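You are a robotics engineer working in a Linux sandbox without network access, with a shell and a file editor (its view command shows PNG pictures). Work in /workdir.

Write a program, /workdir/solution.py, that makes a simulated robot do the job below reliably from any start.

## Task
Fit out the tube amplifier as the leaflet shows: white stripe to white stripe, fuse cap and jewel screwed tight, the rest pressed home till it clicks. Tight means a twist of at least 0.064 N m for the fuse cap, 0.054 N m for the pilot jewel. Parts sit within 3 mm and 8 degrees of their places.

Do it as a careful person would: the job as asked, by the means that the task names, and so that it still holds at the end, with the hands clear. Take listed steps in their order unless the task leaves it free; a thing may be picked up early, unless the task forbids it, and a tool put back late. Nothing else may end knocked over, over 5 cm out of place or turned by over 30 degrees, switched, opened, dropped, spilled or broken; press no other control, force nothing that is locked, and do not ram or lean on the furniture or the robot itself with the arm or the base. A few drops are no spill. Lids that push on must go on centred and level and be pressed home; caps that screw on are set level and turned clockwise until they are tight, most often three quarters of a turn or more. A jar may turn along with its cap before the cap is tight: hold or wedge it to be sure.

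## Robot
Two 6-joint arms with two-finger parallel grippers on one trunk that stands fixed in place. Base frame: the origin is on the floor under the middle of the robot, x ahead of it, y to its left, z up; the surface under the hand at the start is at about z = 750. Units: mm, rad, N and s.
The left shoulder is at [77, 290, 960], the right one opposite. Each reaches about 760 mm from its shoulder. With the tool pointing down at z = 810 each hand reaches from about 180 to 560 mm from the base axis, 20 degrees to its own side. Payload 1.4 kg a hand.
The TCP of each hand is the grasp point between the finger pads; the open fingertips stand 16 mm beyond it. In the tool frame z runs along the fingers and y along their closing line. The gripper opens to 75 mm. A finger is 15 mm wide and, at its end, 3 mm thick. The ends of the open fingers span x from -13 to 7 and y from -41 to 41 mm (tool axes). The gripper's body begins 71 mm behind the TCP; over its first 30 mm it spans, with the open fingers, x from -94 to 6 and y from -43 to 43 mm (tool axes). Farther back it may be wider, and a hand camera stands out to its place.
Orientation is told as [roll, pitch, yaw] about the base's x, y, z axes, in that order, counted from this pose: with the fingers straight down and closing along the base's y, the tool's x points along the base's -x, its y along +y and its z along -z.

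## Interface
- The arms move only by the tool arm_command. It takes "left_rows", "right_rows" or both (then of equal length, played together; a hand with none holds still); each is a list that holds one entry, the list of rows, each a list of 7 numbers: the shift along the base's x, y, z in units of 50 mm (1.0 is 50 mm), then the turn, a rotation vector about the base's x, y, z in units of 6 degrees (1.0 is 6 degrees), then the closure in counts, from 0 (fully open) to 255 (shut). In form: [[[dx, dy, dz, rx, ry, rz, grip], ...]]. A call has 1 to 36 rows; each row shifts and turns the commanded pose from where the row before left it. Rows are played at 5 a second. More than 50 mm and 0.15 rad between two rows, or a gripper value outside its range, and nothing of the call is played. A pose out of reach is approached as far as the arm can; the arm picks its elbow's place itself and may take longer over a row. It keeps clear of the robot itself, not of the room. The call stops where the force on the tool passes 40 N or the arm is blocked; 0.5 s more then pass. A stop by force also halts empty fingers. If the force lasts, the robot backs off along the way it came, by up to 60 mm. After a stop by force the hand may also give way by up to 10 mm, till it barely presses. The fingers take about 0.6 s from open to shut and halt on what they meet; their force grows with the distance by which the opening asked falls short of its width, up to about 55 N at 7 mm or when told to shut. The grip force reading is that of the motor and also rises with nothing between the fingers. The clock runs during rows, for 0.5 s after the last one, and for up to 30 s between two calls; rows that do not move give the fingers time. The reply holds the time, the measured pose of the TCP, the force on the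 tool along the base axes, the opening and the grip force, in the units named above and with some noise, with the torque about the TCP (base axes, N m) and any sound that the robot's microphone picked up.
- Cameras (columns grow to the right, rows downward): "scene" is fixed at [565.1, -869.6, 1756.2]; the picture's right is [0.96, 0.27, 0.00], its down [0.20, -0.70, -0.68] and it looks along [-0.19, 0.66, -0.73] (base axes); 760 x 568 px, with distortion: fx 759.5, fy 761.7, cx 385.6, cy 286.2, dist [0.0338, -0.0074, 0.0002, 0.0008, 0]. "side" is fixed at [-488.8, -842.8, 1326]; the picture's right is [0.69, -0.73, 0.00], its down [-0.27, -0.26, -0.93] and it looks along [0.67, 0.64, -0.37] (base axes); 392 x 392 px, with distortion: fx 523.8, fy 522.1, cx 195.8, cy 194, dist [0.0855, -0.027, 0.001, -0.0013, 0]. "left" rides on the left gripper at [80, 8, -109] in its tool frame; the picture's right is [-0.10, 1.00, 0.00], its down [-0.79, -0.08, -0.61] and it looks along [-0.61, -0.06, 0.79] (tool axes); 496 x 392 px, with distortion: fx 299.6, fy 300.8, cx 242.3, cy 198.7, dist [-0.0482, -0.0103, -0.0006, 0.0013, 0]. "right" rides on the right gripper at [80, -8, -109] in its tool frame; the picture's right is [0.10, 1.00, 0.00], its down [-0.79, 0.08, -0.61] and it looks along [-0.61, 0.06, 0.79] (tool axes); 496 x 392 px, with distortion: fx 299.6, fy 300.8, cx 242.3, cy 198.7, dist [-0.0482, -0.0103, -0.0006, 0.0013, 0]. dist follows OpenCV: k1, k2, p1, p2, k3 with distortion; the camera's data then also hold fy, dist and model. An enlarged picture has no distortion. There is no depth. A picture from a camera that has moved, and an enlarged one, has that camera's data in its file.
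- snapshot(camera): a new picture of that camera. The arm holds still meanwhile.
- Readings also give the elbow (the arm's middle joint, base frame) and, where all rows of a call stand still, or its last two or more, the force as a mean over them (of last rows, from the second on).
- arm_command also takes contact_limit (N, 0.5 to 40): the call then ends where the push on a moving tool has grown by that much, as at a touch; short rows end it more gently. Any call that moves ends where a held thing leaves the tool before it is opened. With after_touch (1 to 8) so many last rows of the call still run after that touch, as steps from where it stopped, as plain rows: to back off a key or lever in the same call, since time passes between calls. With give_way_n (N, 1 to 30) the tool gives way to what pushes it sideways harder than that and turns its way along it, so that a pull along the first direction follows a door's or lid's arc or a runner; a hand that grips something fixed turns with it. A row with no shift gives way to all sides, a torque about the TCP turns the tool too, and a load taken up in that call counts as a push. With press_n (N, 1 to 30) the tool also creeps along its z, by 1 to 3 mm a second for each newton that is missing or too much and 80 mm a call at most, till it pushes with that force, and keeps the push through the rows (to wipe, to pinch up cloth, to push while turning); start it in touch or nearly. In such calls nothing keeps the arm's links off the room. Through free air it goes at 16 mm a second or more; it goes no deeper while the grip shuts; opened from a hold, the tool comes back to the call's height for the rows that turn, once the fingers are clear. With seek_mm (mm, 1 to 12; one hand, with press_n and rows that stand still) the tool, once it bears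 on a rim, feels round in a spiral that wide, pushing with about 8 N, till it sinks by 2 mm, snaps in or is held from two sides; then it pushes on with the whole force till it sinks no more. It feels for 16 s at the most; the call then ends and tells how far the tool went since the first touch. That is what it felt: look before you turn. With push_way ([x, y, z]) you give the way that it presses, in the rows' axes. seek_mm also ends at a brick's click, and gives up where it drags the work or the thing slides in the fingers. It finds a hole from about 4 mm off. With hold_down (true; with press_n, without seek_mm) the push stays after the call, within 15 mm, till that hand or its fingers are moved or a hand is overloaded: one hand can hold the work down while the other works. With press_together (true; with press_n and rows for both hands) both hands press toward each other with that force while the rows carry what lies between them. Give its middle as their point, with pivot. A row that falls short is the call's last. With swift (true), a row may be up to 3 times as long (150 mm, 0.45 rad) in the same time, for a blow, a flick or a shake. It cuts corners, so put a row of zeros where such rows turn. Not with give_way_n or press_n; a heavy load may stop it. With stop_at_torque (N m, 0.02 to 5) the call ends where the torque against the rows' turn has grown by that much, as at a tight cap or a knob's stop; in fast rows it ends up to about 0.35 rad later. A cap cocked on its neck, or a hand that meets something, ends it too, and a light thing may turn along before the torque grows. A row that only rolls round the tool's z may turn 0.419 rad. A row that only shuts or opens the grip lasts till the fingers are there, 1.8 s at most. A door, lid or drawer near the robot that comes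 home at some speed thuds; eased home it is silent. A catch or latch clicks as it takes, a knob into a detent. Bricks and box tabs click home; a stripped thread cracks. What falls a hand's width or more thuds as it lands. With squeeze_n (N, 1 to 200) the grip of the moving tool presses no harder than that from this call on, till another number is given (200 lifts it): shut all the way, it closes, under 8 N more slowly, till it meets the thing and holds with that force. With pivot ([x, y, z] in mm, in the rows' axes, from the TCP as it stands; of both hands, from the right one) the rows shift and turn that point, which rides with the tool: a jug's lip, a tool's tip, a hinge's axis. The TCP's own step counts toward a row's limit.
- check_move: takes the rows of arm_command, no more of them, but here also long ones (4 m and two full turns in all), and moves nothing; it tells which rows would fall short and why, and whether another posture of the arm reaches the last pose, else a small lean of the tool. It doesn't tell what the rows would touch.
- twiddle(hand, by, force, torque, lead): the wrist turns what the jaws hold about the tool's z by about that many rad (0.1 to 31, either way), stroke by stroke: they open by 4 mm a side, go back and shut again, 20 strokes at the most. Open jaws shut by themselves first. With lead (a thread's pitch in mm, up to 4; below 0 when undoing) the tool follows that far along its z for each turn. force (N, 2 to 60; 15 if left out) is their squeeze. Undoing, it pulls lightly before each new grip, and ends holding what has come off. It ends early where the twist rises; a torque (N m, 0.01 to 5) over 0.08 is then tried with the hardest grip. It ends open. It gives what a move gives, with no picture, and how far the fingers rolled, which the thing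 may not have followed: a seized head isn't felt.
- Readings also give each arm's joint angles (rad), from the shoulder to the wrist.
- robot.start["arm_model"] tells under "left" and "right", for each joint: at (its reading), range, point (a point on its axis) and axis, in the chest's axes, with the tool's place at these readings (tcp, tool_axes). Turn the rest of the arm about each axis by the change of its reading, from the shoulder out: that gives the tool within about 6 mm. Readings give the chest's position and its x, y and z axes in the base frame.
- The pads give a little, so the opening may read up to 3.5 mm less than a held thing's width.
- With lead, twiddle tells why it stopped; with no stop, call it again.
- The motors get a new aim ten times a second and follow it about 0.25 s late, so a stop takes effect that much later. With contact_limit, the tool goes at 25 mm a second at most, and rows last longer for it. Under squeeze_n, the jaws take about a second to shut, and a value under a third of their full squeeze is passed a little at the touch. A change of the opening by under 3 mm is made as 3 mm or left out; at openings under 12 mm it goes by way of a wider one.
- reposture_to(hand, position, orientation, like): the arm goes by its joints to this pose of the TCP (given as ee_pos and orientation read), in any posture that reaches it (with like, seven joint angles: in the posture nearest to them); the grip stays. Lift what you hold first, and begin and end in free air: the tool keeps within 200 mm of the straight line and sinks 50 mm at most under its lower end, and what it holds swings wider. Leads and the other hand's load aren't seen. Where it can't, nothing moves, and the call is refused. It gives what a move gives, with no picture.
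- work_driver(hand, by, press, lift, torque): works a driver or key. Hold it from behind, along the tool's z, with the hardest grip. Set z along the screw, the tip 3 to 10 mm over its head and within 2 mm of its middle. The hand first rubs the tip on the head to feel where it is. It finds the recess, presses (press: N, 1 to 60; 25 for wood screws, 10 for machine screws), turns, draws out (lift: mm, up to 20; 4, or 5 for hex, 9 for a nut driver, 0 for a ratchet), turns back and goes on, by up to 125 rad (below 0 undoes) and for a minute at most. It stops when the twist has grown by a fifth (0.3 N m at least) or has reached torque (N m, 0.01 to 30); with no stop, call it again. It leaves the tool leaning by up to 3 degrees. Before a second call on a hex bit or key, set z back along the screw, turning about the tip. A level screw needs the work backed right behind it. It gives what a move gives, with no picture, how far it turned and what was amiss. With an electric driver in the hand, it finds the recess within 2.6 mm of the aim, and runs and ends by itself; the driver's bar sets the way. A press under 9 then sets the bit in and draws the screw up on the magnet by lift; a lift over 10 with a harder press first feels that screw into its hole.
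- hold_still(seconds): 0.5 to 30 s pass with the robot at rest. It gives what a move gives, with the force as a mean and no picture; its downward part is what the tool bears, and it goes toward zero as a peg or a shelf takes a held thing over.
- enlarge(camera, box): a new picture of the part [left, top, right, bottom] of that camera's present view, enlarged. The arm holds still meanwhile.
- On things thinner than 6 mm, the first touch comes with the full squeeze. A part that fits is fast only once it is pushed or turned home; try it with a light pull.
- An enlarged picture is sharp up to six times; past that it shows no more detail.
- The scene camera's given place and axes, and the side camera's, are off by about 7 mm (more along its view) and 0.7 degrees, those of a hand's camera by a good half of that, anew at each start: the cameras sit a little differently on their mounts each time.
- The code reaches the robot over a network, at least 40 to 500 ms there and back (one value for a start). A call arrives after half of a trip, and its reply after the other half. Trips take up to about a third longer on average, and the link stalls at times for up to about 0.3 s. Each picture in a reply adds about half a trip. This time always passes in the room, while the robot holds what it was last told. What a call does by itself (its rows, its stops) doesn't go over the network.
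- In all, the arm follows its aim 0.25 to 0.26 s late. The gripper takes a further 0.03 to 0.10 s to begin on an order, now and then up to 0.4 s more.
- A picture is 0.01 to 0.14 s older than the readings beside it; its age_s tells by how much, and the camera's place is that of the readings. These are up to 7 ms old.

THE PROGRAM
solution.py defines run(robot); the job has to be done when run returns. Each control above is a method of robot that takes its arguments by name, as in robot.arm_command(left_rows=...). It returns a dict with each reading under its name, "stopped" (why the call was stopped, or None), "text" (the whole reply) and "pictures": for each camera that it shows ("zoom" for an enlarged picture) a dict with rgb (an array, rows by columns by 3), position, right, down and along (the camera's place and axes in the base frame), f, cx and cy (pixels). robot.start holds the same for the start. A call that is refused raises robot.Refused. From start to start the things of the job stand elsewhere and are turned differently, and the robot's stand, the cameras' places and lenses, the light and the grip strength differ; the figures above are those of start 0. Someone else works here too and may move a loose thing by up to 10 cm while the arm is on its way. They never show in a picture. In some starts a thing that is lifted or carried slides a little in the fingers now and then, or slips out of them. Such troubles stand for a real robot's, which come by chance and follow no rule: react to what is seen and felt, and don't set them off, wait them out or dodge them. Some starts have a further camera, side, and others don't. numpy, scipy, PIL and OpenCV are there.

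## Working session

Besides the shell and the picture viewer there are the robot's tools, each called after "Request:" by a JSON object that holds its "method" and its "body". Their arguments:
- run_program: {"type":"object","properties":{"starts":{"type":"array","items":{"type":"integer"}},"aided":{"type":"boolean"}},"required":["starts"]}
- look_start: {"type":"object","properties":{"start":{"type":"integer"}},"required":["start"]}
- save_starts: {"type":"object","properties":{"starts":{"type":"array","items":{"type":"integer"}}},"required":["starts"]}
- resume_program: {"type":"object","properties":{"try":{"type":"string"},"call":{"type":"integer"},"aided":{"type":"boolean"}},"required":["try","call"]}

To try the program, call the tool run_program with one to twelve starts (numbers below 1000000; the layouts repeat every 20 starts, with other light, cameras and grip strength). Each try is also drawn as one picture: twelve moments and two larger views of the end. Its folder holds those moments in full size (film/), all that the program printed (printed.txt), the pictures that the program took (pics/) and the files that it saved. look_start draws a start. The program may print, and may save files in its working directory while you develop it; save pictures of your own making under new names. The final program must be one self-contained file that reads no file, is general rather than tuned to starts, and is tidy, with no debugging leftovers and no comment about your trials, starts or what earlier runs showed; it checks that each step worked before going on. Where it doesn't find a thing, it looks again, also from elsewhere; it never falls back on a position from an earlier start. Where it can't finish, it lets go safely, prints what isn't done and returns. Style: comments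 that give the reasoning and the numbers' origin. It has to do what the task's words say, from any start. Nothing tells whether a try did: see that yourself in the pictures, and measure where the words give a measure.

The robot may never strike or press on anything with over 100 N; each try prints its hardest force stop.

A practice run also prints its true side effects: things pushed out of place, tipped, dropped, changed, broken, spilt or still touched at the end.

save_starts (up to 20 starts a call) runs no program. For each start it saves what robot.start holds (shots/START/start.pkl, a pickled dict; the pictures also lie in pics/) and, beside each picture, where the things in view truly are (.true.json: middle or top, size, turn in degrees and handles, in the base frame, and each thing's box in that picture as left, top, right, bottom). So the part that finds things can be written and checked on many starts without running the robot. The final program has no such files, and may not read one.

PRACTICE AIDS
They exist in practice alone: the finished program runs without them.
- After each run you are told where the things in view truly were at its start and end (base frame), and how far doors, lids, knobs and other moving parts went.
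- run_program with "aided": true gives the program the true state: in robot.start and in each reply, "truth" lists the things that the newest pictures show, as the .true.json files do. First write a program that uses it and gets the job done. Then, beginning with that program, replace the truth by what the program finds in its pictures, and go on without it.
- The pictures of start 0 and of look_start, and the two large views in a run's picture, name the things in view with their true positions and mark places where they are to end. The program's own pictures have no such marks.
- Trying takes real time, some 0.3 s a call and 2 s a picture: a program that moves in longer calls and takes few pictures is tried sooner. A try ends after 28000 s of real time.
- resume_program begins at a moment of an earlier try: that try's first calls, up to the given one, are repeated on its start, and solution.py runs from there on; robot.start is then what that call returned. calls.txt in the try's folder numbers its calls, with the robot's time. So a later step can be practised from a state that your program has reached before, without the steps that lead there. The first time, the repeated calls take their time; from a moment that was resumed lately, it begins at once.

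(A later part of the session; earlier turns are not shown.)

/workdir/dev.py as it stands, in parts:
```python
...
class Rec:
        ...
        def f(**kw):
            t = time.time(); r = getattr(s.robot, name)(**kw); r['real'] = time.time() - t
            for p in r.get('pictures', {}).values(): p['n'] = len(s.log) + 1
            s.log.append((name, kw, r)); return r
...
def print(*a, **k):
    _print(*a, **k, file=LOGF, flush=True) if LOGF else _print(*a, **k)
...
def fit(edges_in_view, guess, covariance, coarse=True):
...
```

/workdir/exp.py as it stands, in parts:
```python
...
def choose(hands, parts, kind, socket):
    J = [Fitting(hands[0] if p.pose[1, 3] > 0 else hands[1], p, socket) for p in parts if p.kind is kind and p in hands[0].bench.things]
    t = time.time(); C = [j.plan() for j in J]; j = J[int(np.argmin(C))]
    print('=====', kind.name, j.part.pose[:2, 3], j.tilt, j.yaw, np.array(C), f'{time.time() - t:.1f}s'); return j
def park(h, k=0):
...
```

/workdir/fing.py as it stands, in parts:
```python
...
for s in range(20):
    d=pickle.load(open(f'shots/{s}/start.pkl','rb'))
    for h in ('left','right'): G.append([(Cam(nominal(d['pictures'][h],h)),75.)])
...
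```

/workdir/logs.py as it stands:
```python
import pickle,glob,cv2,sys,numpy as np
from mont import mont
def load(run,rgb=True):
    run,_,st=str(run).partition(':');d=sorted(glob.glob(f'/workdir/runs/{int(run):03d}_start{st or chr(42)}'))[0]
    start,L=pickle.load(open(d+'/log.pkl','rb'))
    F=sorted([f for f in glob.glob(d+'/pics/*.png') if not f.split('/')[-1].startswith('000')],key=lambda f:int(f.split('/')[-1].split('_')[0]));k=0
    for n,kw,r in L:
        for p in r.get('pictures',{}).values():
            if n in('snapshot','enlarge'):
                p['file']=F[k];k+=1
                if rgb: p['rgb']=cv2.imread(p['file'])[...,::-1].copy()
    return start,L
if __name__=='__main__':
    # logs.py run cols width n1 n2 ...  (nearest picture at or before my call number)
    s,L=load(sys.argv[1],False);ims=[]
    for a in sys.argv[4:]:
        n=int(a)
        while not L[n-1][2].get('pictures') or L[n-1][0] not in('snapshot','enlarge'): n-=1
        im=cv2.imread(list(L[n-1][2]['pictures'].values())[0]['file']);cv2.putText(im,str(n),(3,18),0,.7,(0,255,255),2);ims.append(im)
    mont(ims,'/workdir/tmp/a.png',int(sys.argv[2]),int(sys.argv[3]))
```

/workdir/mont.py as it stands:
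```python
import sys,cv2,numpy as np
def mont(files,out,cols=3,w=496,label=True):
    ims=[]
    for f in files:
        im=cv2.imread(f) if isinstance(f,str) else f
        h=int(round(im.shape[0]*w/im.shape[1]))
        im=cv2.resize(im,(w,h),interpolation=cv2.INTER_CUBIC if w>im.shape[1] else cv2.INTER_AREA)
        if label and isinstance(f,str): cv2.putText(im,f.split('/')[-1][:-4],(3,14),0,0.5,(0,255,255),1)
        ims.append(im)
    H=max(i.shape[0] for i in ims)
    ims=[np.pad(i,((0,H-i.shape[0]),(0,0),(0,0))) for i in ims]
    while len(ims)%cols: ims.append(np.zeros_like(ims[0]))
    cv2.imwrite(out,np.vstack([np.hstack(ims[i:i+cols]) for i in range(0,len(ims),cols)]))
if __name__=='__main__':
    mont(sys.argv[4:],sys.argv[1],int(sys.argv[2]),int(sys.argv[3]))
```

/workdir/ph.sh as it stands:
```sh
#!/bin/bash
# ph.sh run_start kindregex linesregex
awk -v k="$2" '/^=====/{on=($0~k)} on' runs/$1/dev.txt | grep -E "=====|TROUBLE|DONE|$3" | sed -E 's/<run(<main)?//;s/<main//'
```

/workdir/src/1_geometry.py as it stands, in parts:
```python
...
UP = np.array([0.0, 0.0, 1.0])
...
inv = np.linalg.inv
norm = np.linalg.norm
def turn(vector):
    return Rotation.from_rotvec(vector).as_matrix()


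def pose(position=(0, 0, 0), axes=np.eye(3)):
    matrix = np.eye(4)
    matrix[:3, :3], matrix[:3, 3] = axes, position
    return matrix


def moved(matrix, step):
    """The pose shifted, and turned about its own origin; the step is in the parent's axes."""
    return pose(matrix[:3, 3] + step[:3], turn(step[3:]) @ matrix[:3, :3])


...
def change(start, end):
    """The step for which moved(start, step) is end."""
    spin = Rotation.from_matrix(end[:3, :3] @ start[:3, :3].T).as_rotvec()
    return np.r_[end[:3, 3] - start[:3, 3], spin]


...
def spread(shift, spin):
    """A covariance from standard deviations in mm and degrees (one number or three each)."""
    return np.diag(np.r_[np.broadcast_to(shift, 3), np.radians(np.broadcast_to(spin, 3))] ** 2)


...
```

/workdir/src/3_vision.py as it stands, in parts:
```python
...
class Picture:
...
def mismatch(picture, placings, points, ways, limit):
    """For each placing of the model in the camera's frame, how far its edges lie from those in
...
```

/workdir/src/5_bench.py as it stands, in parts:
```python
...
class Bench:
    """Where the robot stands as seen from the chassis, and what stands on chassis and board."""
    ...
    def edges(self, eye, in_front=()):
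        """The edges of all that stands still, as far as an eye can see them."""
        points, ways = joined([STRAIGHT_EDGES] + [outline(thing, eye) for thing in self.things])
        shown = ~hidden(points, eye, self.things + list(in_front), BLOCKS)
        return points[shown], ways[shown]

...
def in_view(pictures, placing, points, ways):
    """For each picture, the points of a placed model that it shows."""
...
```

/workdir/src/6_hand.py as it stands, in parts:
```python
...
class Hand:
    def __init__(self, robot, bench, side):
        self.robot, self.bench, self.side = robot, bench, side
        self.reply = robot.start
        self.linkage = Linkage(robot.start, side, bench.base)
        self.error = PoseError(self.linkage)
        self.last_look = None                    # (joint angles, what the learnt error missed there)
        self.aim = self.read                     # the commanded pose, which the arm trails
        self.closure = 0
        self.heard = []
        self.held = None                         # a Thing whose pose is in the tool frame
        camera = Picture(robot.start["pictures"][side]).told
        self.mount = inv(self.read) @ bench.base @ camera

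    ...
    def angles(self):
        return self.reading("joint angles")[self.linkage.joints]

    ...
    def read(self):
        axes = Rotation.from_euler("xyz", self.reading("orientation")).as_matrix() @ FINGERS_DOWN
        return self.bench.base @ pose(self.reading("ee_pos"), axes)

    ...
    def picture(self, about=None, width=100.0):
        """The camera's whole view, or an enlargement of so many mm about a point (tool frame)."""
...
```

```bash
cd /workdir && ./ph.sh 013_start25 jewel "screw|twist|roll" | cut -c1-170 | head -70
```

```text
===== jewel [-64. 277.] 0 -45 [6.08] 0.1s
#80 roll<screw t71 part [0.4 -2.2 2.0] [-0.3 -0.1 -59.3] lag [-1 1 -1] F [1 -2 1] Tz 0.05 op 18.0  
#81 set_opening<screw t72 tool [-55.1 24.9 68.1] [-0.1 -0.4 -104.6] lag [-1 1 -1] F [1 -1 0] Tz 0.02 op 30.9  
#84 roll<screw t78 tool [-56.2 26.7 65.0] [0.5 -0.0 59.8] lag [0 -1 2] F [2 -1 -0] Tz -0.05 op 30.9  
#87 go<screw t81 tool [-56.5 26.7 66.2] [0.3 -0.4 60.1] lag [1 -2 2] F [0 -0 -0] Tz -0.02 op 30.9  
#88 set_opening<shut<screw t82 tool [-56.1 26.3 66.8] [-0.0 -0.1 60.2] lag [0 -1 2] F [0 -1 1] Tz 0.01 op 18.0  
#89 roll<screw t88 part [-0.3 -0.9 0.4] [-0.0 0.2 -59.4] lag [0 0 0] F [1 -2 1] Tz 0.03 op 18.0  
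#90 set_opening<screw t89 tool [-56.5 26.2 65.6] [-0.3 0.0 -104.5] lag [1 -0 1] F [1 -2 0] Tz 0.02 op 30.9  
#91 roll<screw t94 tool [-56.4 27.2 64.9] [0.4 0.0 59.6] lag [0 -1 2] F [2 -2 0] Tz -0.01 op 30.9  
#92 go<screw t95 tool [-56.0 25.9 66.3] [0.2 -0.1 60.4] lag [0 -1 2] F [1 -0 -1] Tz -0.02 op 30.9  
#93 set_opening<shut<screw t97 tool [-56.6 26.2 66.8] [0.1 0.0 60.4] lag [1 -1 2] F [0 0 -0] Tz -0.02 op 17.7  
#94 roll<screw t103 part [-0.5 -1.4 0.5] [-0.4 0.1 -59.4] lag [0 1 0] F [1 -3 1] Tz 0.03 op 17.7  
#95 set_opening<screw t104 tool [-55.8 25.8 66.3] [-0.3 -0.4 -104.7] lag [-0 0 0] F [1 0 0] Tz 0.01 op 30.9  
#96 roll<screw t110 tool [-56.0 26.7 65.0] [0.4 -0.0 59.5] lag [-0 -1 2] F [1 -2 1] Tz -0.02 op 30.9  
#97 go<screw t110 tool [-56.7 26.7 65.9] [0.1 0.1 60.3] lag [1 -1 3] F [1 -0 -1] Tz -0.03 op 30.9  
#98 go<screw t112 tool [-56.5 26.5 66.5] [0.0 0.1 60.3] lag [1 -2 3] F [1 0 -0] Tz 0.00 op 30.9  
#99 set_opening<shut<screw t113 tool [-56.2 26.6 67.2] [-0.0 0.0 60.3] lag [1 -2 2] F [1 -1 -1] Tz -0.01 op 18.0  
#100 roll<screw t121 part [-0.0 -1.6 1.0] [-0.4 -0.1 -59.1] lag [-0 1 -0] F [-0 1 1] Tz 0.01 op 18.0  
#101 set_opening<screw t122 tool [-55.8 25.4 67.1] [-0.1 -0.4 -104.4] lag [-0 1 -0] F [1 -2 -1] Tz 0.03 op 30.9  
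#102 roll<screw t127 tool [-55.3 25.7 64.5] [0.4 -0.0 60.0] lag [-1 0 2] F [1 -1 -1] Tz -0.03 op 30.9  
#105 go<screw t129 tool [-56.4 26.1 67.4] [-0.1 0.0 60.0] lag [-1 -0 1] F [1 -2 -1] Tz 0.04 op 30.9  
#106 set_opening<shut<screw t131 tool [-56.3 26.3 67.3] [-0.2 -0.0 60.2] lag [-1 -0 1] F [0 -0 1] Tz 0.00 op 17.7  
#107 roll<screw t137 part [-0.1 -1.6 1.1] [-0.1 0.3 -58.8] lag [-0 1 -0] F [2 -4 1] Tz 0.10 op 17.7  
#108 set_opening<screw t138 tool [-55.8 26.0 66.0] [-0.6 -0.0 -104.5] lag [-0 -0 1] F [1 -2 -0] Tz 0.03 op 30.9  
#109 roll<screw t143 tool [-56.3 26.5 65.1] [0.3 -0.1 59.8] lag [0 -1 2] F [1 -2 -0] Tz -0.02 op 30.9  
#110 go<screw t144 tool [-56.4 25.9 66.7] [0.1 -0.1 60.0] lag [1 -0 2] F [2 -2 -1] Tz -0.02 op 30.9  
#111 set_opening<shut<screw t146 tool [-56.2 25.9 66.8] [-0.1 0.2 60.1] lag [0 -0 1] F [-0 -1 -0] Tz -0.04 op 18.0  
#112 roll<screw t147 part [0.1 0.1 0.9] [0.1 0.3 98.8] lag [0 0 0] F [1 -1 0] Tz -0.12 op 18.0  stopped in row 3 (left hand): the torque grew by the amount asked; the com
#113 screw t148 part [-0.0 0.7 0.5] [0.0 0.2 97.3] lag [0 -1 0] F [-1 0 -0] Tz 0.09 op 18.0  
#114 twist<screw t149 part [-0.0 0.6 0.6] [0.0 0.2 97.2] lag [0 -0 0] F [-2 1 1] Tz 0.05 op 18.0  
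#115 twist<screw t150 part [-0.0 0.6 0.6] [0.1 0.2 97.1] lag [0 -0 0] F [-1 0 -0] Tz 0.01 op 18.0  
#116 twist<screw t150 part [-0.0 0.6 0.6] [0.1 0.2 97.0] lag [0 -0 0] F [-2 0 0] Tz 0.03 op 18.0  
#117 twist<screw t151 part [-0.0 0.6 0.7] [-0.1 0.3 96.9] lag [0 -0 0] F [-1 0 0] Tz 0.02 op 18.0  
#118 screw t152 part [-0.3 -0.0 0.6] [0.2 0.4 94.0] lag [0 0 0] F [0 -1 1] Tz 0.06 op 18.0  
#119 twist<screw t153 part [-0.0 0.3 0.6] [0.2 0.4 94.0] lag [0 -0 0] F [-1 0 0] Tz 0.05 op 18.0  
#120 twist<screw t154 part [-0.0 0.3 0.6] [0.2 0.4 93.9] lag [0 -0 0] F [-0 -0 0] Tz 0.03 op 18.0  
#121 twist<screw t154 part [-0.0 0.3 0.6] [0.2 0.4 93.9] lag [0 -0 0] F [-1 1 0] Tz 0.00 op 18.0  
#122 twist<screw t155 part [-0.0 0.3 0.6] [0.2 0.4 93.9] lag [0 -0 0] F [-2 1 -0] Tz -0.01 op 18.0  
#123 screw t156 part [0.1 0.4 0.6] [0.2 0.4 91.6] lag [0 -0 0] F [-2 0 0] Tz 0.10 op 18.0  
#124 twist<screw t157 part [0.1 0.4 0.5] [0.3 0.5 91.5] lag [0 -0 0] F [-1 1 -0] Tz 0.08 op 18.0  
#125 twist<screw t158 part [0.1 0.4 0.5] [0.3 0.4 91.4] lag [0 -0 0] F [-1 0 0] Tz 0.03 op 18.0  
#126 twist<screw t159 part [0.1 0.4 0.5] [0.1 0.5 91.3] lag [0 -0 0] F [-1 1 1] Tz 0.07 op 18.0  
#127 twist<screw t159 part [0.1 0.4 0.5] [0.1 0.5 91.2] lag [0 -0 0] F [-2 0 0] Tz 0.02 op 18.0  
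#128 set_opening<screw t161 tool [-55.5 25.7 66.8] [0.2 0.5 45.9] lag [-1 0 0] F [-1 2 0] Tz 0.04 op 30.9  
#129 roll<screw t162 tool [-56.0 25.6 64.1] [0.3 -0.1 60.5] lag [0 0 3] F [2 -1 0] Tz -0.01 op 30.9  
#130 go<screw t163 tool [-56.3 26.5 66.6] [-0.0 -0.0 60.5] lag [0 -0 3] F [2 -2 2] Tz 0.00 op 30.9  
#131 set_opening<shut<screw t165 tool [-56.4 26.5 66.6] [-0.1 0.0 60.3] lag [0 -0 3] F [1 -1 -0] Tz -0.01 op 18.0  
#132 roll<screw t166 part [0.5 0.9 0.5] [-0.1 0.1 103.2] lag [0 0 0] F [0 -0 1] Tz -0.08 op 18.0  stopped in row 2 (left hand): the torque grew by the amount asked; the c
#133 screw t167 part [0.5 1.3 0.2] [-0.1 0.1 101.9] lag [0 -0 0] F [-4 3 -0] Tz 0.10 op 18.0  
#134 twist<screw t167 part [0.6 1.3 0.4] [-0.2 0.1 101.8] lag [0 -0 0] F [-1 0 0] Tz 0.12 op 18.0  
#135 twist<screw t168 part [0.6 1.3 0.4] [-0.2 0.1 101.7] lag [0 -0 0] F [-2 1 0] Tz 0.14 op 18.0  
#136 twist<screw t169 part [0.6 1.3 0.4] [-0.2 0.1 101.7] lag [0 -0 0] F [-2 1 1] Tz 0.09 op 18.0  
#137 twist<screw t170 part [0.6 1.3 0.4] [-0.2 0.1 101.7] lag [0 -0 0] F [-2 1 0] Tz 0.12 op 18.0  
#138 screw t171 part [0.8 1.8 -0.1] [-0.0 0.2 99.0] lag [-0 -1 1] F [-2 1 0] Tz 0.14 op 18.0  
#139 twist<screw t172 part [0.7 1.6 0.1] [-0.1 0.1 98.9] lag [-0 -1 1] F [-1 0 -1] Tz 0.19 op 18.0  
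#140 twist<screw t172 part [0.7 1.6 0.0] [-0.1 0.1 98.9] lag [-0 -1 1] F [-2 1 0] Tz 0.15 op 18.0  
#141 twist<screw t173 part [0.7 1.6 0.0] [-0.1 0.1 98.9] lag [-0 -1 1] F [-1 -0 0] Tz 0.15 op 18.0  
#142 twist<screw t174 part [0.7 1.6 0.0] [-0.1 0.1 98.9] lag [-0 -1 1] F [-2 1 -1] Tz 0.15 op 18.0  
#143 screw t175 part [0.8 1.6 0.2] [0.3 0.3 95.9] lag [-0 -1 1] F [-2 0 -0] Tz 0.14 op 18.0  
#144 twist<screw t176 part [0.7 1.6 0.1] [0.3 0.4 95.8] lag [-0 -1 1] F [-2 2 0] Tz 0.09 op 18.0  
#145 twist<screw t176 part [0.7 1.6 0.1] [0.3 0.3 95.7] lag [-0 -1 1] F [-1 0 -0] Tz 0.05 op 18.0  
#146 twist<screw t177 part [0.7 1.6 0.1] [0.3 0.4 95.6] lag [-0 -1 1] F [-2 1 0] Tz 0.11 op 18.0  
#147 twist<screw t178 part [0.7 1.6 0.1] [0.3 0.4 95.6] lag [-0 -1 1] F [-1 0 -0] Tz 0.12 op 18.0  
#148 set_opening<screw t179 tool [-55.8 26.9 66.1] [0.1 0.3 50.3] lag [0 -0 1] F [-0 0 0] Tz 0.03 op 30.9  
#149 roll<screw t180 tool [-56.4 26.7 64.4] [0.6 -0.1 60.6] lag [0 -1 2] F [2 -0 -0] Tz -0.02 op 30.9  
#152 go<screw t183 tool [-55.6 27.0 66.3] [-0.1 0.2 60.5] lag [-0 -2 3] F [1 -1 0] Tz -0.02 op 30.9  
#153 go<screw t184 tool [-57.3 25.7 66.2] [-0.0 -0.0 59.7] lag [1 -2 3] F [0 0 -0] Tz 0.04 op 30.9  
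#154 go<screw t185 tool [-57.0 26.6 66.4] [-0.0 -0.1 59.8] lag [2 -2 4] F [-0 -0 -0] Tz 0.01 op 30.9  
#155 go<screw t186 tool [-54.1 24.9 69.8] [-0.3 0.0 60.0] lag [0 -1 0] F [-2 1 -0] Tz 0.01 op 30.9  
#156 set_opening<shut<screw t188 tool [-56.0 25.6 70.0] [0.2 -0.1 59.7] lag [2 -2 0] F [-1 1 1] Tz 0.00 op 18.0  
```

```bash
cd /workdir && ./ph.sh 013_start24 "fuse cap" "screw|twist|roll" | cut -c1-170 | tail -40; cat runs/013_start24/calls.txt | tail -5
```

```text
#157 roll<screw t156 part [-0.4 -1.5 18.5] [-0.6 -1.0 -164.5] lag [0 2 -1] F [2 -2 3] Tz 0.05 op 23.2  
#158 set_opening<screw t157 tool [-48.3 78.5 86.3] [-0.3 -0.8 -104.3] lag [0 2 -1] F [-0 0 1] Tz 0.01 op 35.1  
#161 roll<screw t164 tool [-48.4 80.7 83.5] [0.1 -0.2 74.8] lag [0 -1 2] F [2 -1 -0] Tz -0.02 op 35.1  
#164 go<screw t166 tool [-48.6 81.1 83.7] [0.1 -0.3 74.9] lag [1 -2 3] F [-1 -0 -1] Tz -0.06 op 35.1  
#165 go<screw t167 tool [-47.5 79.8 85.5] [-0.1 -0.1 75.2] lag [1 -2 3] F [-0 0 -1] Tz -0.04 op 35.1  
#166 set_opening<shut<screw t169 tool [-48.7 79.3 86.1] [0.2 0.2 75.2] lag [2 -1 3] F [-0 0 0] Tz -0.04 op 23.2  
#167 roll<screw t176 part [-0.1 0.4 17.6] [-0.6 -0.1 -164.7] lag [0 1 -0] F [-2 2 -0] Tz 0.04 op 23.2  
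#168 set_opening<screw t177 tool [-48.4 80.7 84.6] [-0.3 0.1 -104.4] lag [1 -0 0] F [1 -1 1] Tz 0.02 op 35.1  
#169 roll<screw t183 tool [-47.3 80.8 84.3] [0.2 -0.3 75.1] lag [-1 -1 1] F [4 -2 -0] Tz -0.03 op 35.1  
#170 go<screw t184 tool [-47.8 80.5 84.4] [0.1 -0.1 75.1] lag [-1 -1 2] F [1 -1 1] Tz 0.00 op 35.1  
#171 set_opening<shut<screw t185 tool [-48.5 80.2 84.3] [0.1 -0.0 75.0] lag [-0 -1 2] F [1 0 1] Tz -0.04 op 23.2  
#172 roll<screw t193 part [-0.1 -0.6 16.1] [-0.4 -0.6 -164.9] lag [0 1 1] F [-1 -1 0] Tz 0.02 op 23.2  
#173 set_opening<screw t194 tool [-48.5 79.6 84.2] [-0.3 -0.2 -104.6] lag [0 0 1] F [-0 1 -0] Tz 0.03 op 35.1  
#174 roll<screw t200 tool [-46.7 81.5 84.3] [0.2 -0.3 74.9] lag [-1 -1 1] F [4 -3 0] Tz 0.01 op 35.1  
#175 go<screw t200 tool [-47.8 80.4 84.1] [0.1 -0.0 74.8] lag [-2 -2 2] F [2 -1 0] Tz -0.01 op 35.1  
#176 set_opening<shut<screw t202 tool [-48.2 81.0 84.6] [0.1 -0.0 75.1] lag [-1 -2 2] F [2 -1 0] Tz 0.00 op 23.0  
#177 roll<screw t210 part [-0.5 -1.3 16.1] [-0.4 -0.4 -164.5] lag [1 2 1] F [-1 1 -0] Tz 0.02 op 23.0  
#178 set_opening<screw t211 tool [-48.0 78.6 83.7] [-0.3 -0.4 -104.4] lag [0 2 1] F [1 -1 0] Tz 0.00 op 35.1  
#179 roll<screw t216 tool [-47.2 81.2 83.5] [0.3 -0.4 74.6] lag [-1 -1 2] F [1 -1 -0] Tz -0.03 op 35.1  
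#182 go<screw t219 tool [-48.1 80.3 84.8] [0.1 -0.0 75.2] lag [-1 -2 2] F [2 -0 0] Tz -0.02 op 35.1  
#183 set_opening<shut<screw t220 tool [-48.8 80.4 85.0] [0.1 -0.0 75.5] lag [-0 -2 2] F [-0 1 -1] Tz 0.01 op 23.2  
#184 roll<screw t229 part [-0.0 -1.1 17.1] [-0.3 -0.6 -164.4] lag [0 2 0] F [2 -2 0] Tz 0.03 op 23.2  
#185 set_opening<screw t230 tool [-47.6 79.2 85.0] [-0.3 -0.4 -104.8] lag [-0 1 0] F [0 0 0] Tz 0.05 op 35.1  
#186 roll<screw t235 tool [-49.1 81.3 83.7] [0.4 -0.5 74.8] lag [1 -1 2] F [-3 3 -0] Tz -0.05 op 35.1  
#187 go<screw t236 tool [-46.8 79.4 85.1] [-0.2 -0.1 75.1] lag [-0 -1 2] F [1 -1 0] Tz -0.01 op 35.1  
#188 go<screw t237 tool [-47.3 79.3 85.1] [0.0 0.3 75.0] lag [-1 -0 2] F [1 -1 0] Tz 0.01 op 35.1  
#189 set_opening<shut<screw t239 tool [-48.7 79.7 85.0] [0.2 0.1 75.0] lag [1 -0 2] F [1 0 0] Tz -0.02 op 23.0  
#190 roll<screw t247 part [0.2 0.2 16.9] [-0.1 -0.7 -164.8] lag [-0 0 0] F [0 -1 1] Tz 0.06 op 23.2  
#191 set_opening<screw t249 tool [-48.2 80.3 84.8] [-0.1 -0.3 -104.5] lag [0 -0 0] F [-1 1 0] Tz 0.04 op 35.1  
#192 roll<screw t254 tool [-48.5 80.8 84.6] [0.5 -0.6 74.7] lag [0 -1 1] F [5 -3 -0] Tz -0.06 op 35.1  
#193 go<screw t255 tool [-47.7 80.1 84.3] [0.0 0.3 75.2] lag [0 -1 2] F [0 -1 0] Tz -0.03 op 35.1  
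#194 set_opening<shut<screw t256 tool [-48.6 79.8 84.2] [0.0 0.2 75.2] lag [1 -1 2] F [0 1 1] Tz -0.03 op 23.0  
#195 roll<screw t258 part [-0.6 -0.8 16.4] [0.3 0.2 -8.1] lag [0 0 0] F [-0 -0 0] Tz -0.11 op 23.0  stopped in row 4 (left hand): the torque grew by the amount asked; the
#196 screw t260 part [-0.5 -0.3 16.2] [0.3 0.1 -9.2] lag [-0 -0 0] F [-1 1 -1] Tz 0.23 op 23.0  
#197 twist<screw t260 part [-0.5 -0.3 16.2] [0.3 0.1 -9.3] lag [-0 -0 0] F [0 0 0] Tz 0.17 op 23.0  
#198 twist<screw t261 part [-0.5 -0.3 16.2] [0.3 0.1 -9.3] lag [-0 -0 0] F [-1 1 0] Tz 0.18 op 23.0  
#199 twist<screw t262 part [-0.5 -0.3 16.2] [0.3 0.1 -9.3] lag [-0 -0 0] F [-0 0 -0] Tz 0.22 op 23.0  
#200 twist<screw t263 part [-0.5 -0.3 16.2] [0.3 0.1 -9.2] lag [-0 -0 0] F [-0 -0 -0] Tz 0.16 op 23.0  
#201 screw t264 part [-0.3 -0.4 16.3] [0.2 0.0 -9.0] lag [-0 0 -0] F [2 -1 2] Tz -0.05 op 23.0  
DONE fuse cap
203 266.2 s arm_command
204 267.0 s arm_command
205 267.1 s snapshot
206 267.2 s enlarge
207 270.3 s arm_command
```

```bash
cd /workdir && for s in 26 29 28 27; do ./ph.sh 013_start$s "." "press" | cut -c1-150; done
```

```text
===== knob [ -64. -339.] 20 0 [3.99 3.89 3.89] 2.3s
#73 push<press t62 part [-0.5 0.4 2.8] [0.2 0.2 0.1] lag [-9 -6 -9] F [2 2 5] Tz 0.04 op 20.9  
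#74 push<press t63 part [-1.5 0.5 1.9] [0.2 0.4 0.1] lag [-21 -16 -20] F [1 2 11] Tz -0.01 op 20.9  
#75 push<press t65 part [-3.6 0.0 0.8] [0.3 0.7 0.0] lag [-34 -25 -30] F [-2 -2 14] Tz 0.01 op 20.9  
#76 push<press t66 part [-4.8 0.1 0.1] [0.2 1.0 0.2] lag [-45 -34 -38] F [-0 -0 19] Tz -0.01 op 20.9  
#77 push<press t67 part [-7.2 -1.1 -2.4] [-0.0 1.4 0.1] lag [-55 -41 -42] F [0 0 23] Tz 0.02 op 20.9 snap 
#78 push<press t71 part [0.3 0.3 2.1] [0.2 -0.2 -0.1] lag [-0 -0 0] F [-0 1 -0] Tz 0.01 op 20.9  
DONE knob
===== preamp tube [   0. -339.] 20 -15 [0.28 0.26 0.26] 2.2s
#127 push<press t122 part [-1.0 -0.1 2.8] [0.2 0.2 0.0] lag [-9 -5 -11] F [-1 -0 5] Tz 0.01 op 20.0  
#128 push<press t124 part [-2.2 0.3 1.9] [0.3 0.5 0.1] lag [-22 -13 -24] F [-0 -1 8] Tz 0.01 op 20.0  
#129 push<press t125 part [-3.4 0.2 -0.1] [0.3 0.7 0.1] lag [-36 -21 -35] F [0 1 15] Tz -0.05 op 20.0 snap 
#130 push<press t128 part [-0.1 -0.5 2.5] [-0.1 -0.1 -0.0] lag [0 0 0] F [0 -0 0] Tz 0.00 op 20.0  
DONE preamp tube
===== shield [  64. -339.] 20 0 [1.25 1.   0.96] 2.1s
#207 push<press t215 part [-1.0 -0.1 0.9] [0.3 0.3 -0.0] lag [-9 -5 -11] F [2 1 6] Tz 0.04 op 28.4  
#208 push<press t216 part [-2.4 0.2 -0.2] [0.4 0.5 0.1] lag [-24 -14 -25] F [0 1 10] Tz 0.03 op 28.4  
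#209 push<press t217 part [-3.9 -0.0 -1.1] [0.4 0.9 0.0] lag [-39 -23 -38] F [2 1 15] Tz -0.01 op 28.4  
#210 push<press t219 part [-5.6 -0.6 -2.6] [0.4 1.2 0.1] lag [-51 -30 -46] F [2 -0 20] Tz 0.00 op 28.4  
#211 push<press t222 part [0.0 -0.8 1.7] [0.3 -0.1 -0.0] lag [-0 1 -1] F [2 1 1] Tz -0.03 op 28.4  
TROUBLE the shield did not click
===== knob [ -64. -339.] 20 0 [3.99 3.88 3.88] 2.2s
#74 push<press t92 part [-0.0 0.1 2.6] [-0.1 -0.0 0.1] lag [-8 -4 -7] F [-2 -0 5] Tz 0.00 op 21.1  
#75 push<press t94 part [-0.3 -0.4 1.2] [-0.3 -0.1 0.1] lag [-19 -10 -15] F [-4 -3 10] Tz 0.06 op 21.1 snap 
#76 push<press t96 part [0.2 0.4 1.9] [-0.1 -0.1 0.1] lag [-0 -0 0] F [-0 -1 1] Tz 0.03 op 21.1  
DONE knob
===== preamp tube [   0. -339.] 20 0 [0.08 0.07 0.07] 2.1s
#127 push<press t168 part [-0.5 0.3 2.8] [0.1 0.3 -0.0] lag [-6 -6 -12] F [0 1 6] Tz 0.01 op 20.9  
#128 push<press t169 part [-0.1 -0.1 1.9] [-0.2 -0.2 0.1] lag [-16 -15 -29] F [1 1 10] Tz -0.01 op 20.9  
#129 push<press t171 part [-0.1 -1.2 1.1] [-0.5 -0.2 0.1] lag [-26 -24 -45] F [-1 -1 14] Tz 0.04 op 20.9  
#130 push<press t173 part [-0.1 -2.0 -0.1] [-0.8 -0.0 -0.1] lag [-35 -32 -57] F [-2 -2 19] Tz -0.02 op 20.9 snap 
#131 push<press t176 part [0.0 0.7 2.2] [-0.0 -0.1 -0.2] lag [0 -1 1] F [1 1 1] Tz -0.06 op 20.9  
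DONE preamp tube
===== shield [  64. -339.] 20 0 [1.02 0.84 0.8 ] 1.9s
#192 push<press t259 part [-1.8 0.3 -0.8] [-0.3 0.4 0.1] lag [-5 -7 -11] F [2 1 7] Tz 0.05 op 28.3  
#193 push<press t261 part [-1.4 -1.0 -1.2] [-0.5 0.3 0.0] lag [-15 -15 -28] F [1 1 12] Tz 0.03 op 28.3  
#194 push<press t263 part [-0.8 -2.1 -1.8] [-0.5 0.3 -0.0] lag [-27 -24 -44] F [0 0 17] Tz 0.01 op 28.3  
#195 push<press t264 part [-1.1 -2.9 -2.7] [-0.6 0.2 -0.0] lag [-35 -32 -56] F [-1 -1 20] Tz 0.01 op 28.3  
#196 push<press t266 part [-3.6 -3.6 -4.3] [-1.1 0.6 0.0] lag [-43 -40 -67] F [-2 -2 25] Tz 0.02 op 28.3  
#197 push<press t270 part [-1.0 0.4 -0.1] [-0.1 0.1 0.1] lag [1 -0 1] F [-1 -1 -1] Tz 0.01 op 28.3  
TROUBLE the shield did not click
===== filter can [ -4. 339.] 20 0 [0.07] 0.8s
#75 push<press t79 part [-1.1 0.3 0.8] [0.2 0.1 -0.0] lag [-8 6 -11] F [-0 0 4] Tz -0.01 op 33.9  
#76 push<press t80 part [-2.0 0.7 -0.5] [0.2 0.3 0.1] lag [-23 15 -24] F [-1 0 8] Tz 0.02 op 33.9  
#77 push<press t82 part [-3.9 1.0 -1.8] [0.2 0.6 0.1] lag [-36 24 -36] F [-1 -0 14] Tz -0.02 op 33.9  
#78 push<press t83 part [-4.8 0.7 -3.5] [0.1 0.8 -0.1] lag [-49 33 -44] F [-0 0 18] Tz -0.07 op 33.9 snap 
#79 push<press t86 part [0.2 -0.0 0.3] [-0.1 -0.2 0.0] lag [0 -0 -0] F [0 -0 0] Tz 0.00 op 33.9  
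DONE filter can
===== rectifier [ 62. 215.] 20 -45 [1.2] 0.7s
#129 push<press t149 part [-0.5 0.9 0.4] [0.5 0.2 0.4] lag [-10 7 -15] F [3 -2 7] Tz -0.01 op 37.4  
#130 push<press t151 part [-1.2 0.9 -1.4] [0.5 0.5 0.2] lag [-25 18 -35] F [4 -1 12] Tz 0.04 op 37.4  
#131 push<press t153 part [-3.8 2.7 -3.4] [0.4 0.8 0.3] lag [-40 28 -52] F [-3 2 15] Tz -0.02 op 37.4  
#132 push<press t154 part [-6.2 3.1 -5.2] [0.7 1.0 0.1] lag [-52 39 -64] F [2 -2 18] Tz 0.01 op 37.4  
#133 push<press t157 part [-0.3 0.6 1.2] [0.1 -0.3 0.1] lag [1 -0 -1] F [-6 5 -2] Tz -0.04 op 37.4  
TROUBLE the rectifier did not click
===== power tube [ 62. 339.] 25 -30 [0.94 0.46] 1.8s
#78 push<press t88 part [-1.1 0.5 1.0] [-0.1 0.1 0.1] lag [-8 8 -20] F [-2 3 3] Tz 0.06 op 28.8  
#79 push<press t90 part [-1.8 0.8 -0.2] [0.3 0.3 0.1] lag [-22 22 -45] F [1 -1 11] Tz -0.01 op 28.8  
#80 push<press t92 part [-1.8 1.3 -2.7] [0.3 0.2 0.0] lag [-37 37 -67] F [1 -2 16] Tz 0.01 op 28.8 snap 
#81 push<press t95 part [0.0 -0.7 0.6] [-0.1 -0.1 0.1] lag [0 1 -0] F [1 -3 2] Tz 0.00 op 28.8  
DONE power tube
===== power tube [ 62. 277.] 20 -15 [0.53] 0.7s
#132 push<press t159 part [-1.4 -0.6 0.4] [0.1 0.3 0.0] lag [-6 7 -16] F [-2 3 5] Tz -0.03 op 28.8  
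#133 push<press t161 part [-1.3 0.7 -0.7] [0.3 0.4 0.1] lag [-19 16 -36] F [1 -0 9] Tz -0.02 op 28.8  
#134 push<press t162 part [-1.0 1.1 -2.9] [0.5 0.4 0.3] lag [-32 27 -54] F [-0 0 16] Tz 0.09 op 28.8 snap 
#135 push<press t165 part [0.6 -0.7 0.1] [0.1 -0.0 0.3] lag [-1 1 0] F [-0 -1 0] Tz 0.02 op 28.8  
DONE power tube
```

```bash
cd /workdir && grep -h SURVEY runs/013_start24/dev.txt | cut -c1-30; N=$(grep SURVEY runs/013_start24/dev.txt | awk '{print $2}' | tr '\n' ' '); python3 logs.py 13:24 2 700 $N
```

```text
SURVEY 27 [-0.3961990998256766
SURVEY 30 [0.09417589761505114
SURVEY 33 [0.41057427563876175
SURVEY 36 [-0.0872317926224054
```

View /workdir/tmp/a.png

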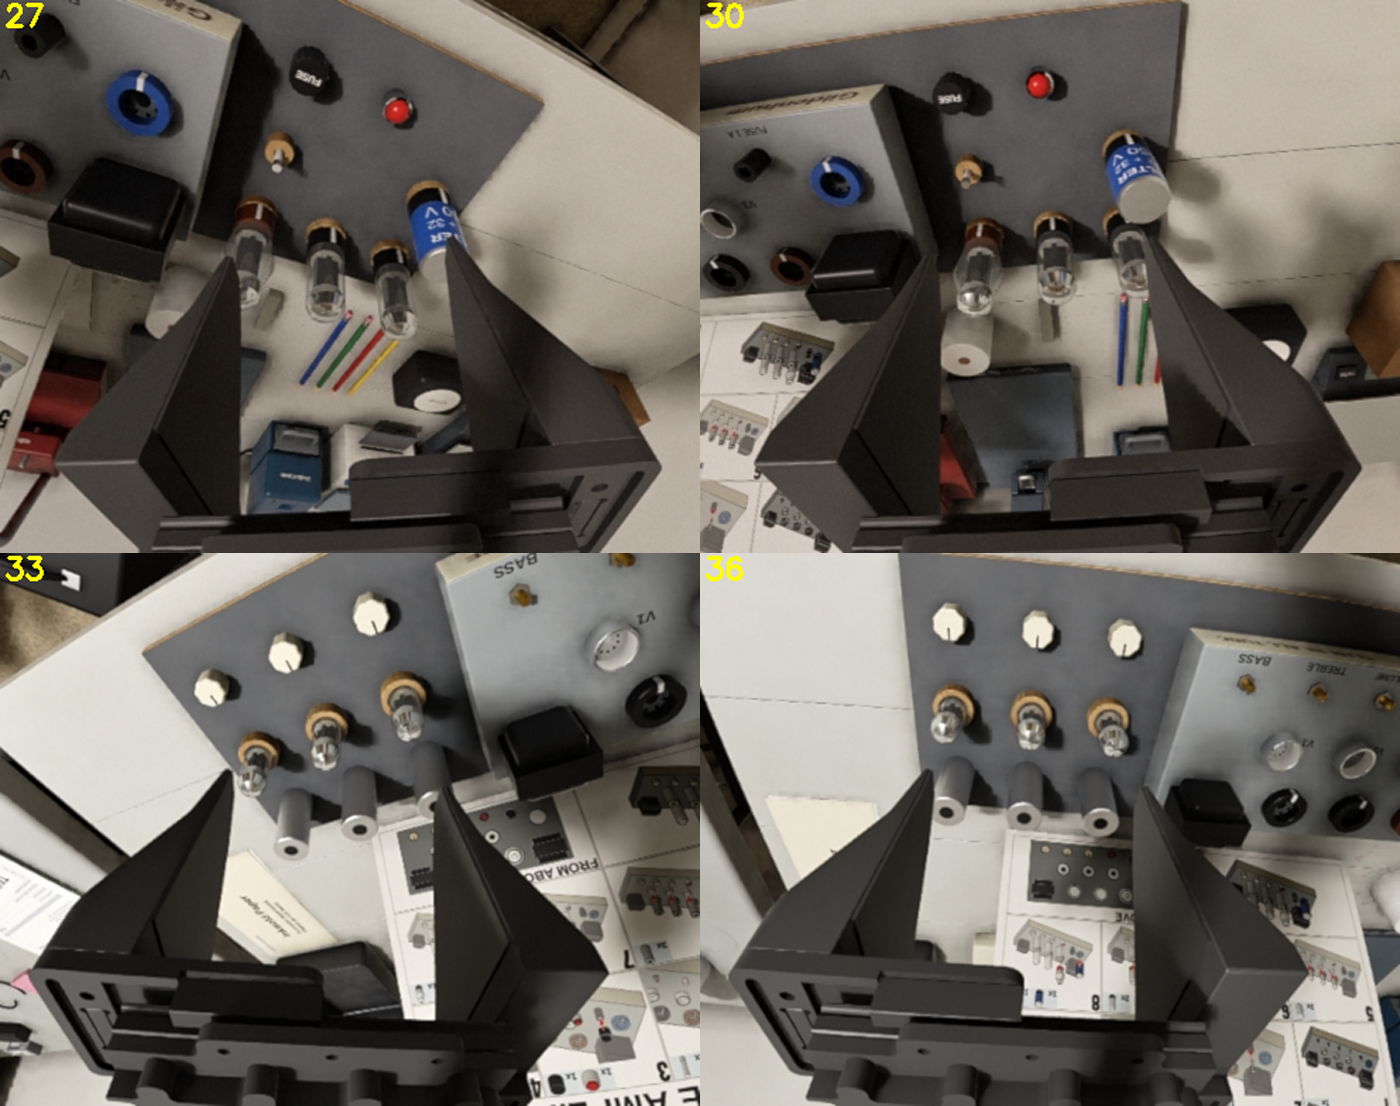

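View /workdir/start0/pics/000_scene.png

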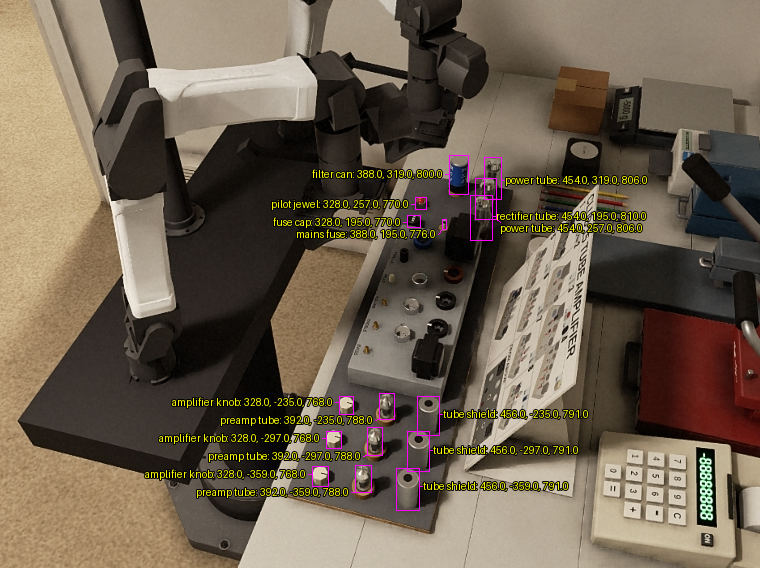

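```bash
cd /workdir && cat > src/7_find.py <<'EOF'


# ---------------------------------------------------------------------------------------------
# Finding the chassis and the parts
# ---------------------------------------------------------------------------------------------
BOARD_TOP = 760.0                                # base frame: a 10 mm board on the table at 750


def placings_at(spots, angles=0.0):
    """Upright poses at these spots, turned by these angles."""
    placings = np.tile(np.eye(4), (len(spots), 1, 1))
    placings[:, :3, :3], placings[:, :3, 3] = turn(np.outer(angles, UP)), spots
    return placings


def best_apart(spots, costs, distance, count):
    """The indices of the cheapest spots that lie a distance apart."""
    costs, chosen = np.array(costs), []
    while len(chosen) < count and np.isfinite(costs.min()):
        chosen.append(costs.argmin())
        costs[norm(spots - spots[chosen[-1]], axis=1) < distance] = np.inf
    return chosen


def find_chassis(picture):
    """The chassis' pose in the base frame, or None. Its edges are tried at all places within
    the arms' reach, lying more or less across; the best few are then fitted."""
    bench = Bench(np.eye(4))
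    x, y, yaw = np.mgrid[200:620:14, -350:351:14, -0.7:0.71:0.05].reshape(3, -1)
    placings = placings_at(np.c_[x, y, 0 * x + BOARD_TOP], yaw)
    points, ways = bench.edges(picture.told[:3, 3] - placings[:, :3, 3].mean(0))
    thin = slice(None, None, len(points) // 120)
    limit = 16 * picture.focal[0] / norm(picture.told[:3, 3] - placings[:, :3, 3].mean(0))
    costs = np.concatenate([mismatch(picture, inv(picture.told) @ some, points[thin], ways[thin], limit)
                            for some in np.array_split(placings, 50)])
    fits = []
    for k in best_apart(np.c_[x, y, 400 * yaw], costs, 40, 4):
        found = fit(lambda placing: in_view([picture], placing, *bench.edges(inv(placing)[:3, 3])),
                    inv(picture.told) @ placings[k], spread((10, 10, 8), (0.5, 0.5, 2)))
        fits.append((found.share, placings[k] @ moved(np.eye(4), found.step)))
    print([round(f[0], 2) for f in fits], costs.min(), np.sort(costs)[200])
    share, seen = max(fits, key=lambda each: each[0])
    if share < 0.4:
        return None
    return pose(seen[:3, 3], turn(change(np.eye(4), seen)[5] * UP))     # the table is level
EOF
cat > lib.py <<'EOF'
import glob
_src = ''.join(open(f).read() for f in sorted(glob.glob('/workdir/src/*.py')))
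exec(compile(_src, 'src', 'exec'))
np.set_printoptions(precision=2, suppress=True, linewidth=200)
EOF
cat > t.py <<'EOF'
from lib import *
import pickle, time, sys
for s in range(20):
    st = pickle.load(open(f'shots/{s}/start.pkl', 'rb'))
    for cam in sys.argv[1:]:
        if cam not in st['pictures']: continue
        t = time.time(); c = find_chassis(Picture(st['pictures'][cam]))
        print(s, cam, None if c is None else (c[:3, 3] - (392, -20, 759.8), round(np.degrees(change(np.eye(4), c)[5]), 2)), f'{time.time() - t:.1f}s')
EOF
python3 t.py scene 2>&1 | paste - -
```

```text
[0.9, 0.9, 0.55, 0.9] 0.19043037639498872 0.38876954947064174	0 scene (array([-6.13, -7.51,  9.44]), np.float64(0.53)) 1.3s
[0.86, 0.5, 0.85, 0.85] 0.15342494869957587 0.4274806550112729	1 scene (array([ 16.28, -14.72,   8.73]), np.float64(-0.82)) 1.3s
[0.89, 0.56, 0.89, 0.89] 0.21940096039052237 0.4155807518209803	2 scene (array([ 7.2 , -1.57, -7.56]), np.float64(-0.25)) 1.2s
[0.41, 0.41, 0.35, 0.37] 0.3298515774597472 0.39140918858374707	3 scene (array([218.82,  46.65,  -3.74]), np.float64(-45.43)) 1.3s
[0.92, 0.58, 0.42, 0.35] 0.12233440716490104 0.408486634195949	4 scene (array([ 5.02, -9.2 , -1.  ]), np.float64(-0.14)) 1.6s
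[0.85, 0.55, 0.85, 0.54] 0.176279795599505 0.37600543742983217	5 scene (array([-2.17, 11.54, -5.05]), np.float64(0.19)) 1.6s
[0.38, 0.38, 0.37, 0.34] 0.31446595773395986 0.3844687239721195	6 scene None 1.6s
[0.53, 0.32, 0.33, 0.36] 0.33881778469660684 0.4122142945901887	7 scene (array([ -7.69, -11.12,  14.51]), np.float64(-0.08)) 1.6s
[0.34, 0.34, 0.32, 0.34] 0.3567632127259387 0.4165092324269816	8 scene None 1.6s
[0.86, 0.55, 0.86, 0.35] 0.20317084543629843 0.4114573705711932	9 scene (array([-10.25, -13.72, -12.62]), np.float64(0.23)) 1.6s
[0.8, 0.8, 0.51, 0.22] 0.11411784827175882 0.3810643802757794	10 scene (array([ -7.14, -10.01,   4.63]), np.float64(0.04)) 1.6s
[0.85, 0.85, 0.33, 0.42] 0.18358694455568286 0.35453430679523046	11 scene (array([-0.68, -1.36, 11.55]), np.float64(0.47)) 1.5s
[0.86, 0.86, 0.62, 0.52] 0.1686630253579078 0.38386648784912847	12 scene (array([ 5.43, 14.58, -2.43]), np.float64(-0.15)) 1.3s
[0.91, 0.57, 0.43, 0.91] 0.1599211400382107 0.4113184235799465	13 scene (array([ 3.62, -6.6 , -7.9 ]), np.float64(0.41)) 1.4s
[0.31, 0.29, 0.31, 0.31] 0.38338461239225663 0.4256569297926027	14 scene None 1.4s
[0.86, 0.57, 0.86, 0.86] 0.17105938371736956 0.4333833608319344	15 scene (array([ 5.45, -4.33, -6.  ]), np.float64(0.32)) 1.4s
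[0.83, 0.51, 0.53, 0.37] 0.14647045541531506 0.4208425410177658	16 scene (array([ 5.65, -2.46, 11.97]), np.float64(-0.74)) 1.3s
[0.89, 0.89, 0.56, 0.56] 0.14824635252691576 0.39754271492931276	17 scene (array([-6.48,  5.75,  5.1 ]), np.float64(-0.06)) 1.3s
[0.88, 0.55, 0.36, 0.44] 0.14846935120535049 0.39681233367114865	18 scene (array([ 6.34, -5.65,  9.55]), np.float64(-0.3)) 1.3s
[0.86, 0.86, 0.55, 0.86] 0.2138274672506142 0.4290844959243989	19 scene (array([ 13.67, -13.98, -15.99]), np.float64(-0.5)) 1.3s
```

```bash
cd /workdir && python3 -c "
import pickle,cv2
from mont import mont
ims=[]
for s in (3,6,7,8,14,19):
    st=pickle.load(open(f'shots/{s}/start.pkl','rb'));p=st['pictures']['scene'];print(s,p['position'],list(st['pictures']))
    ims.append(p['rgb'][...,::-1].copy())
mont(ims,'tmp/a.png',3,520)
for s in range(20):
    st=pickle.load(open(f'shots/{s}/start.pkl','rb'));print(s,st['pictures']['scene']['position'],'side' in st['pictures'],st['left_ee_pos'],st['right_ee_pos'],st['chest position'])
"
```

```text
3 [-379.6 -802.6 1547.8] ['scene', 'right', 'left', 'side']
6 [-200.5 -527.4 1407.4] ['scene', 'right', 'left', 'side']
7 [-337. -809. 1591.] ['scene', 'right', 'left', 'side']
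8 [-181.5 -530.3 1428.7] ['scene', 'right', 'left', 'side']
14 [-166.7 -571.1 1394.7] ['scene', 'right', 'left', 'side']
19 [ 571.4 -927.4 1685.7] ['scene', 'right', 'left', 'side']
0 [ 565.1 -869.6 1756.2] True [308.8, 126.6, 1002.8] [255.4, -97.7, 1002.2] [0.1, 0.1, 960.0]
1 [ 486.2 -702.9 1919.8] True [256.8, 91.8, 1002.6] [257.0, -94.3, 1002.1] [-0.1, 0.1, 960.0]
2 [ 543.  -678.  1428.8] True [307.6, 134.3, 1002.4] [308.2, -126.0, 1002.3] [-0.0, -0.1, 960.1]
3 [-379.6 -802.6 1547.8] True [302.9, 140.5, 1002.4] [304.8, -141.4, 1004.1] [-0.2, -0.0, 959.9]
4 [ 479.2 -690.2 1439.1] True [300.1, 145.9, 1002.8] [259.4, -89.6, 1024.3] [0.1, 0.0, 960.0]
5 [ 751.8 -214.1 1646.5] True [308.5, 130.4, 1002.6] [298.4, -148.0, 1002.3] [0.1, -0.1, 960.1]
6 [-200.5 -527.4 1407.4] True [293.5, 160.0, 1002.4] [256.7, -92.9, 1002.5] [0.1, 0.1, 960.0]
7 [-337. -809. 1591.] True [299.1, 149.3, 1002.4] [308.1, -130.3, 1002.6] [0.0, -0.1, 959.8]
8 [-181.5 -530.3 1428.7] True [312.2, 123.2, 1002.7] [260.4, -85.4, 1002.4] [0.1, 0.2, 960.1]
9 [ 609.  -409.9 1641.1] True [310.9, 119.2, 1002.9] [304.5, -137.1, 1002.2] [-0.2, 0.1, 959.8]
10 [ 856.4 -119.9 1587.4] True [306.8, 142.9, 1028.2] [294.5, -156.5, 1002.5] [-0.1, 0.0, 960.1]
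11 [ 708.2  487.6 1507.9] True [256.8, 92.0, 1002.7] [292.3, -158.6, 1002.0] [0.0, 0.2, 960.2]
12 [ 729.1  519.8 1450.6] True [293.2, 159.0, 1002.5] [306.2, -133.5, 1002.8] [-0.0, 0.1, 959.9]
13 [ 460.2 -692.3 1442.8] True [256.8, 95.1, 1002.2] [259.5, -87.8, 1002.6] [-0.1, 0.1, 960.0]
14 [-166.7 -571.1 1394.7] True [304.7, 137.2, 1002.6] [295.7, -153.1, 1002.1] [-0.0, -0.0, 959.9]
15 [ 716.7 -347.4 1617. ] True [294.6, 158.4, 1002.2] [297.3, -151.9, 1002.8] [0.1, -0.1, 960.0]
16 [ 489.5 -632.2 1508.6] True [296.2, 153.1, 1002.8] [291.8, -156.3, 1002.2] [-0.0, -0.1, 959.9]
17 [ 545.5 -586.1 1534.9] True [303.9, 139.8, 1002.3] [305.1, -132.9, 1002.8] [-0.1, -0.1, 960.0]
18 [ 499.2 -723.  1382.5] True [302.1, 141.6, 1002.7] [299.0, -147.8, 1002.5] [-0.1, 0.0, 960.0]
19 [ 571.4 -927.4 1685.7] True [249.0, 110.2, 1026.5] [300.4, -143.3, 1002.5] [-0.1, -0.1, 959.9]
```

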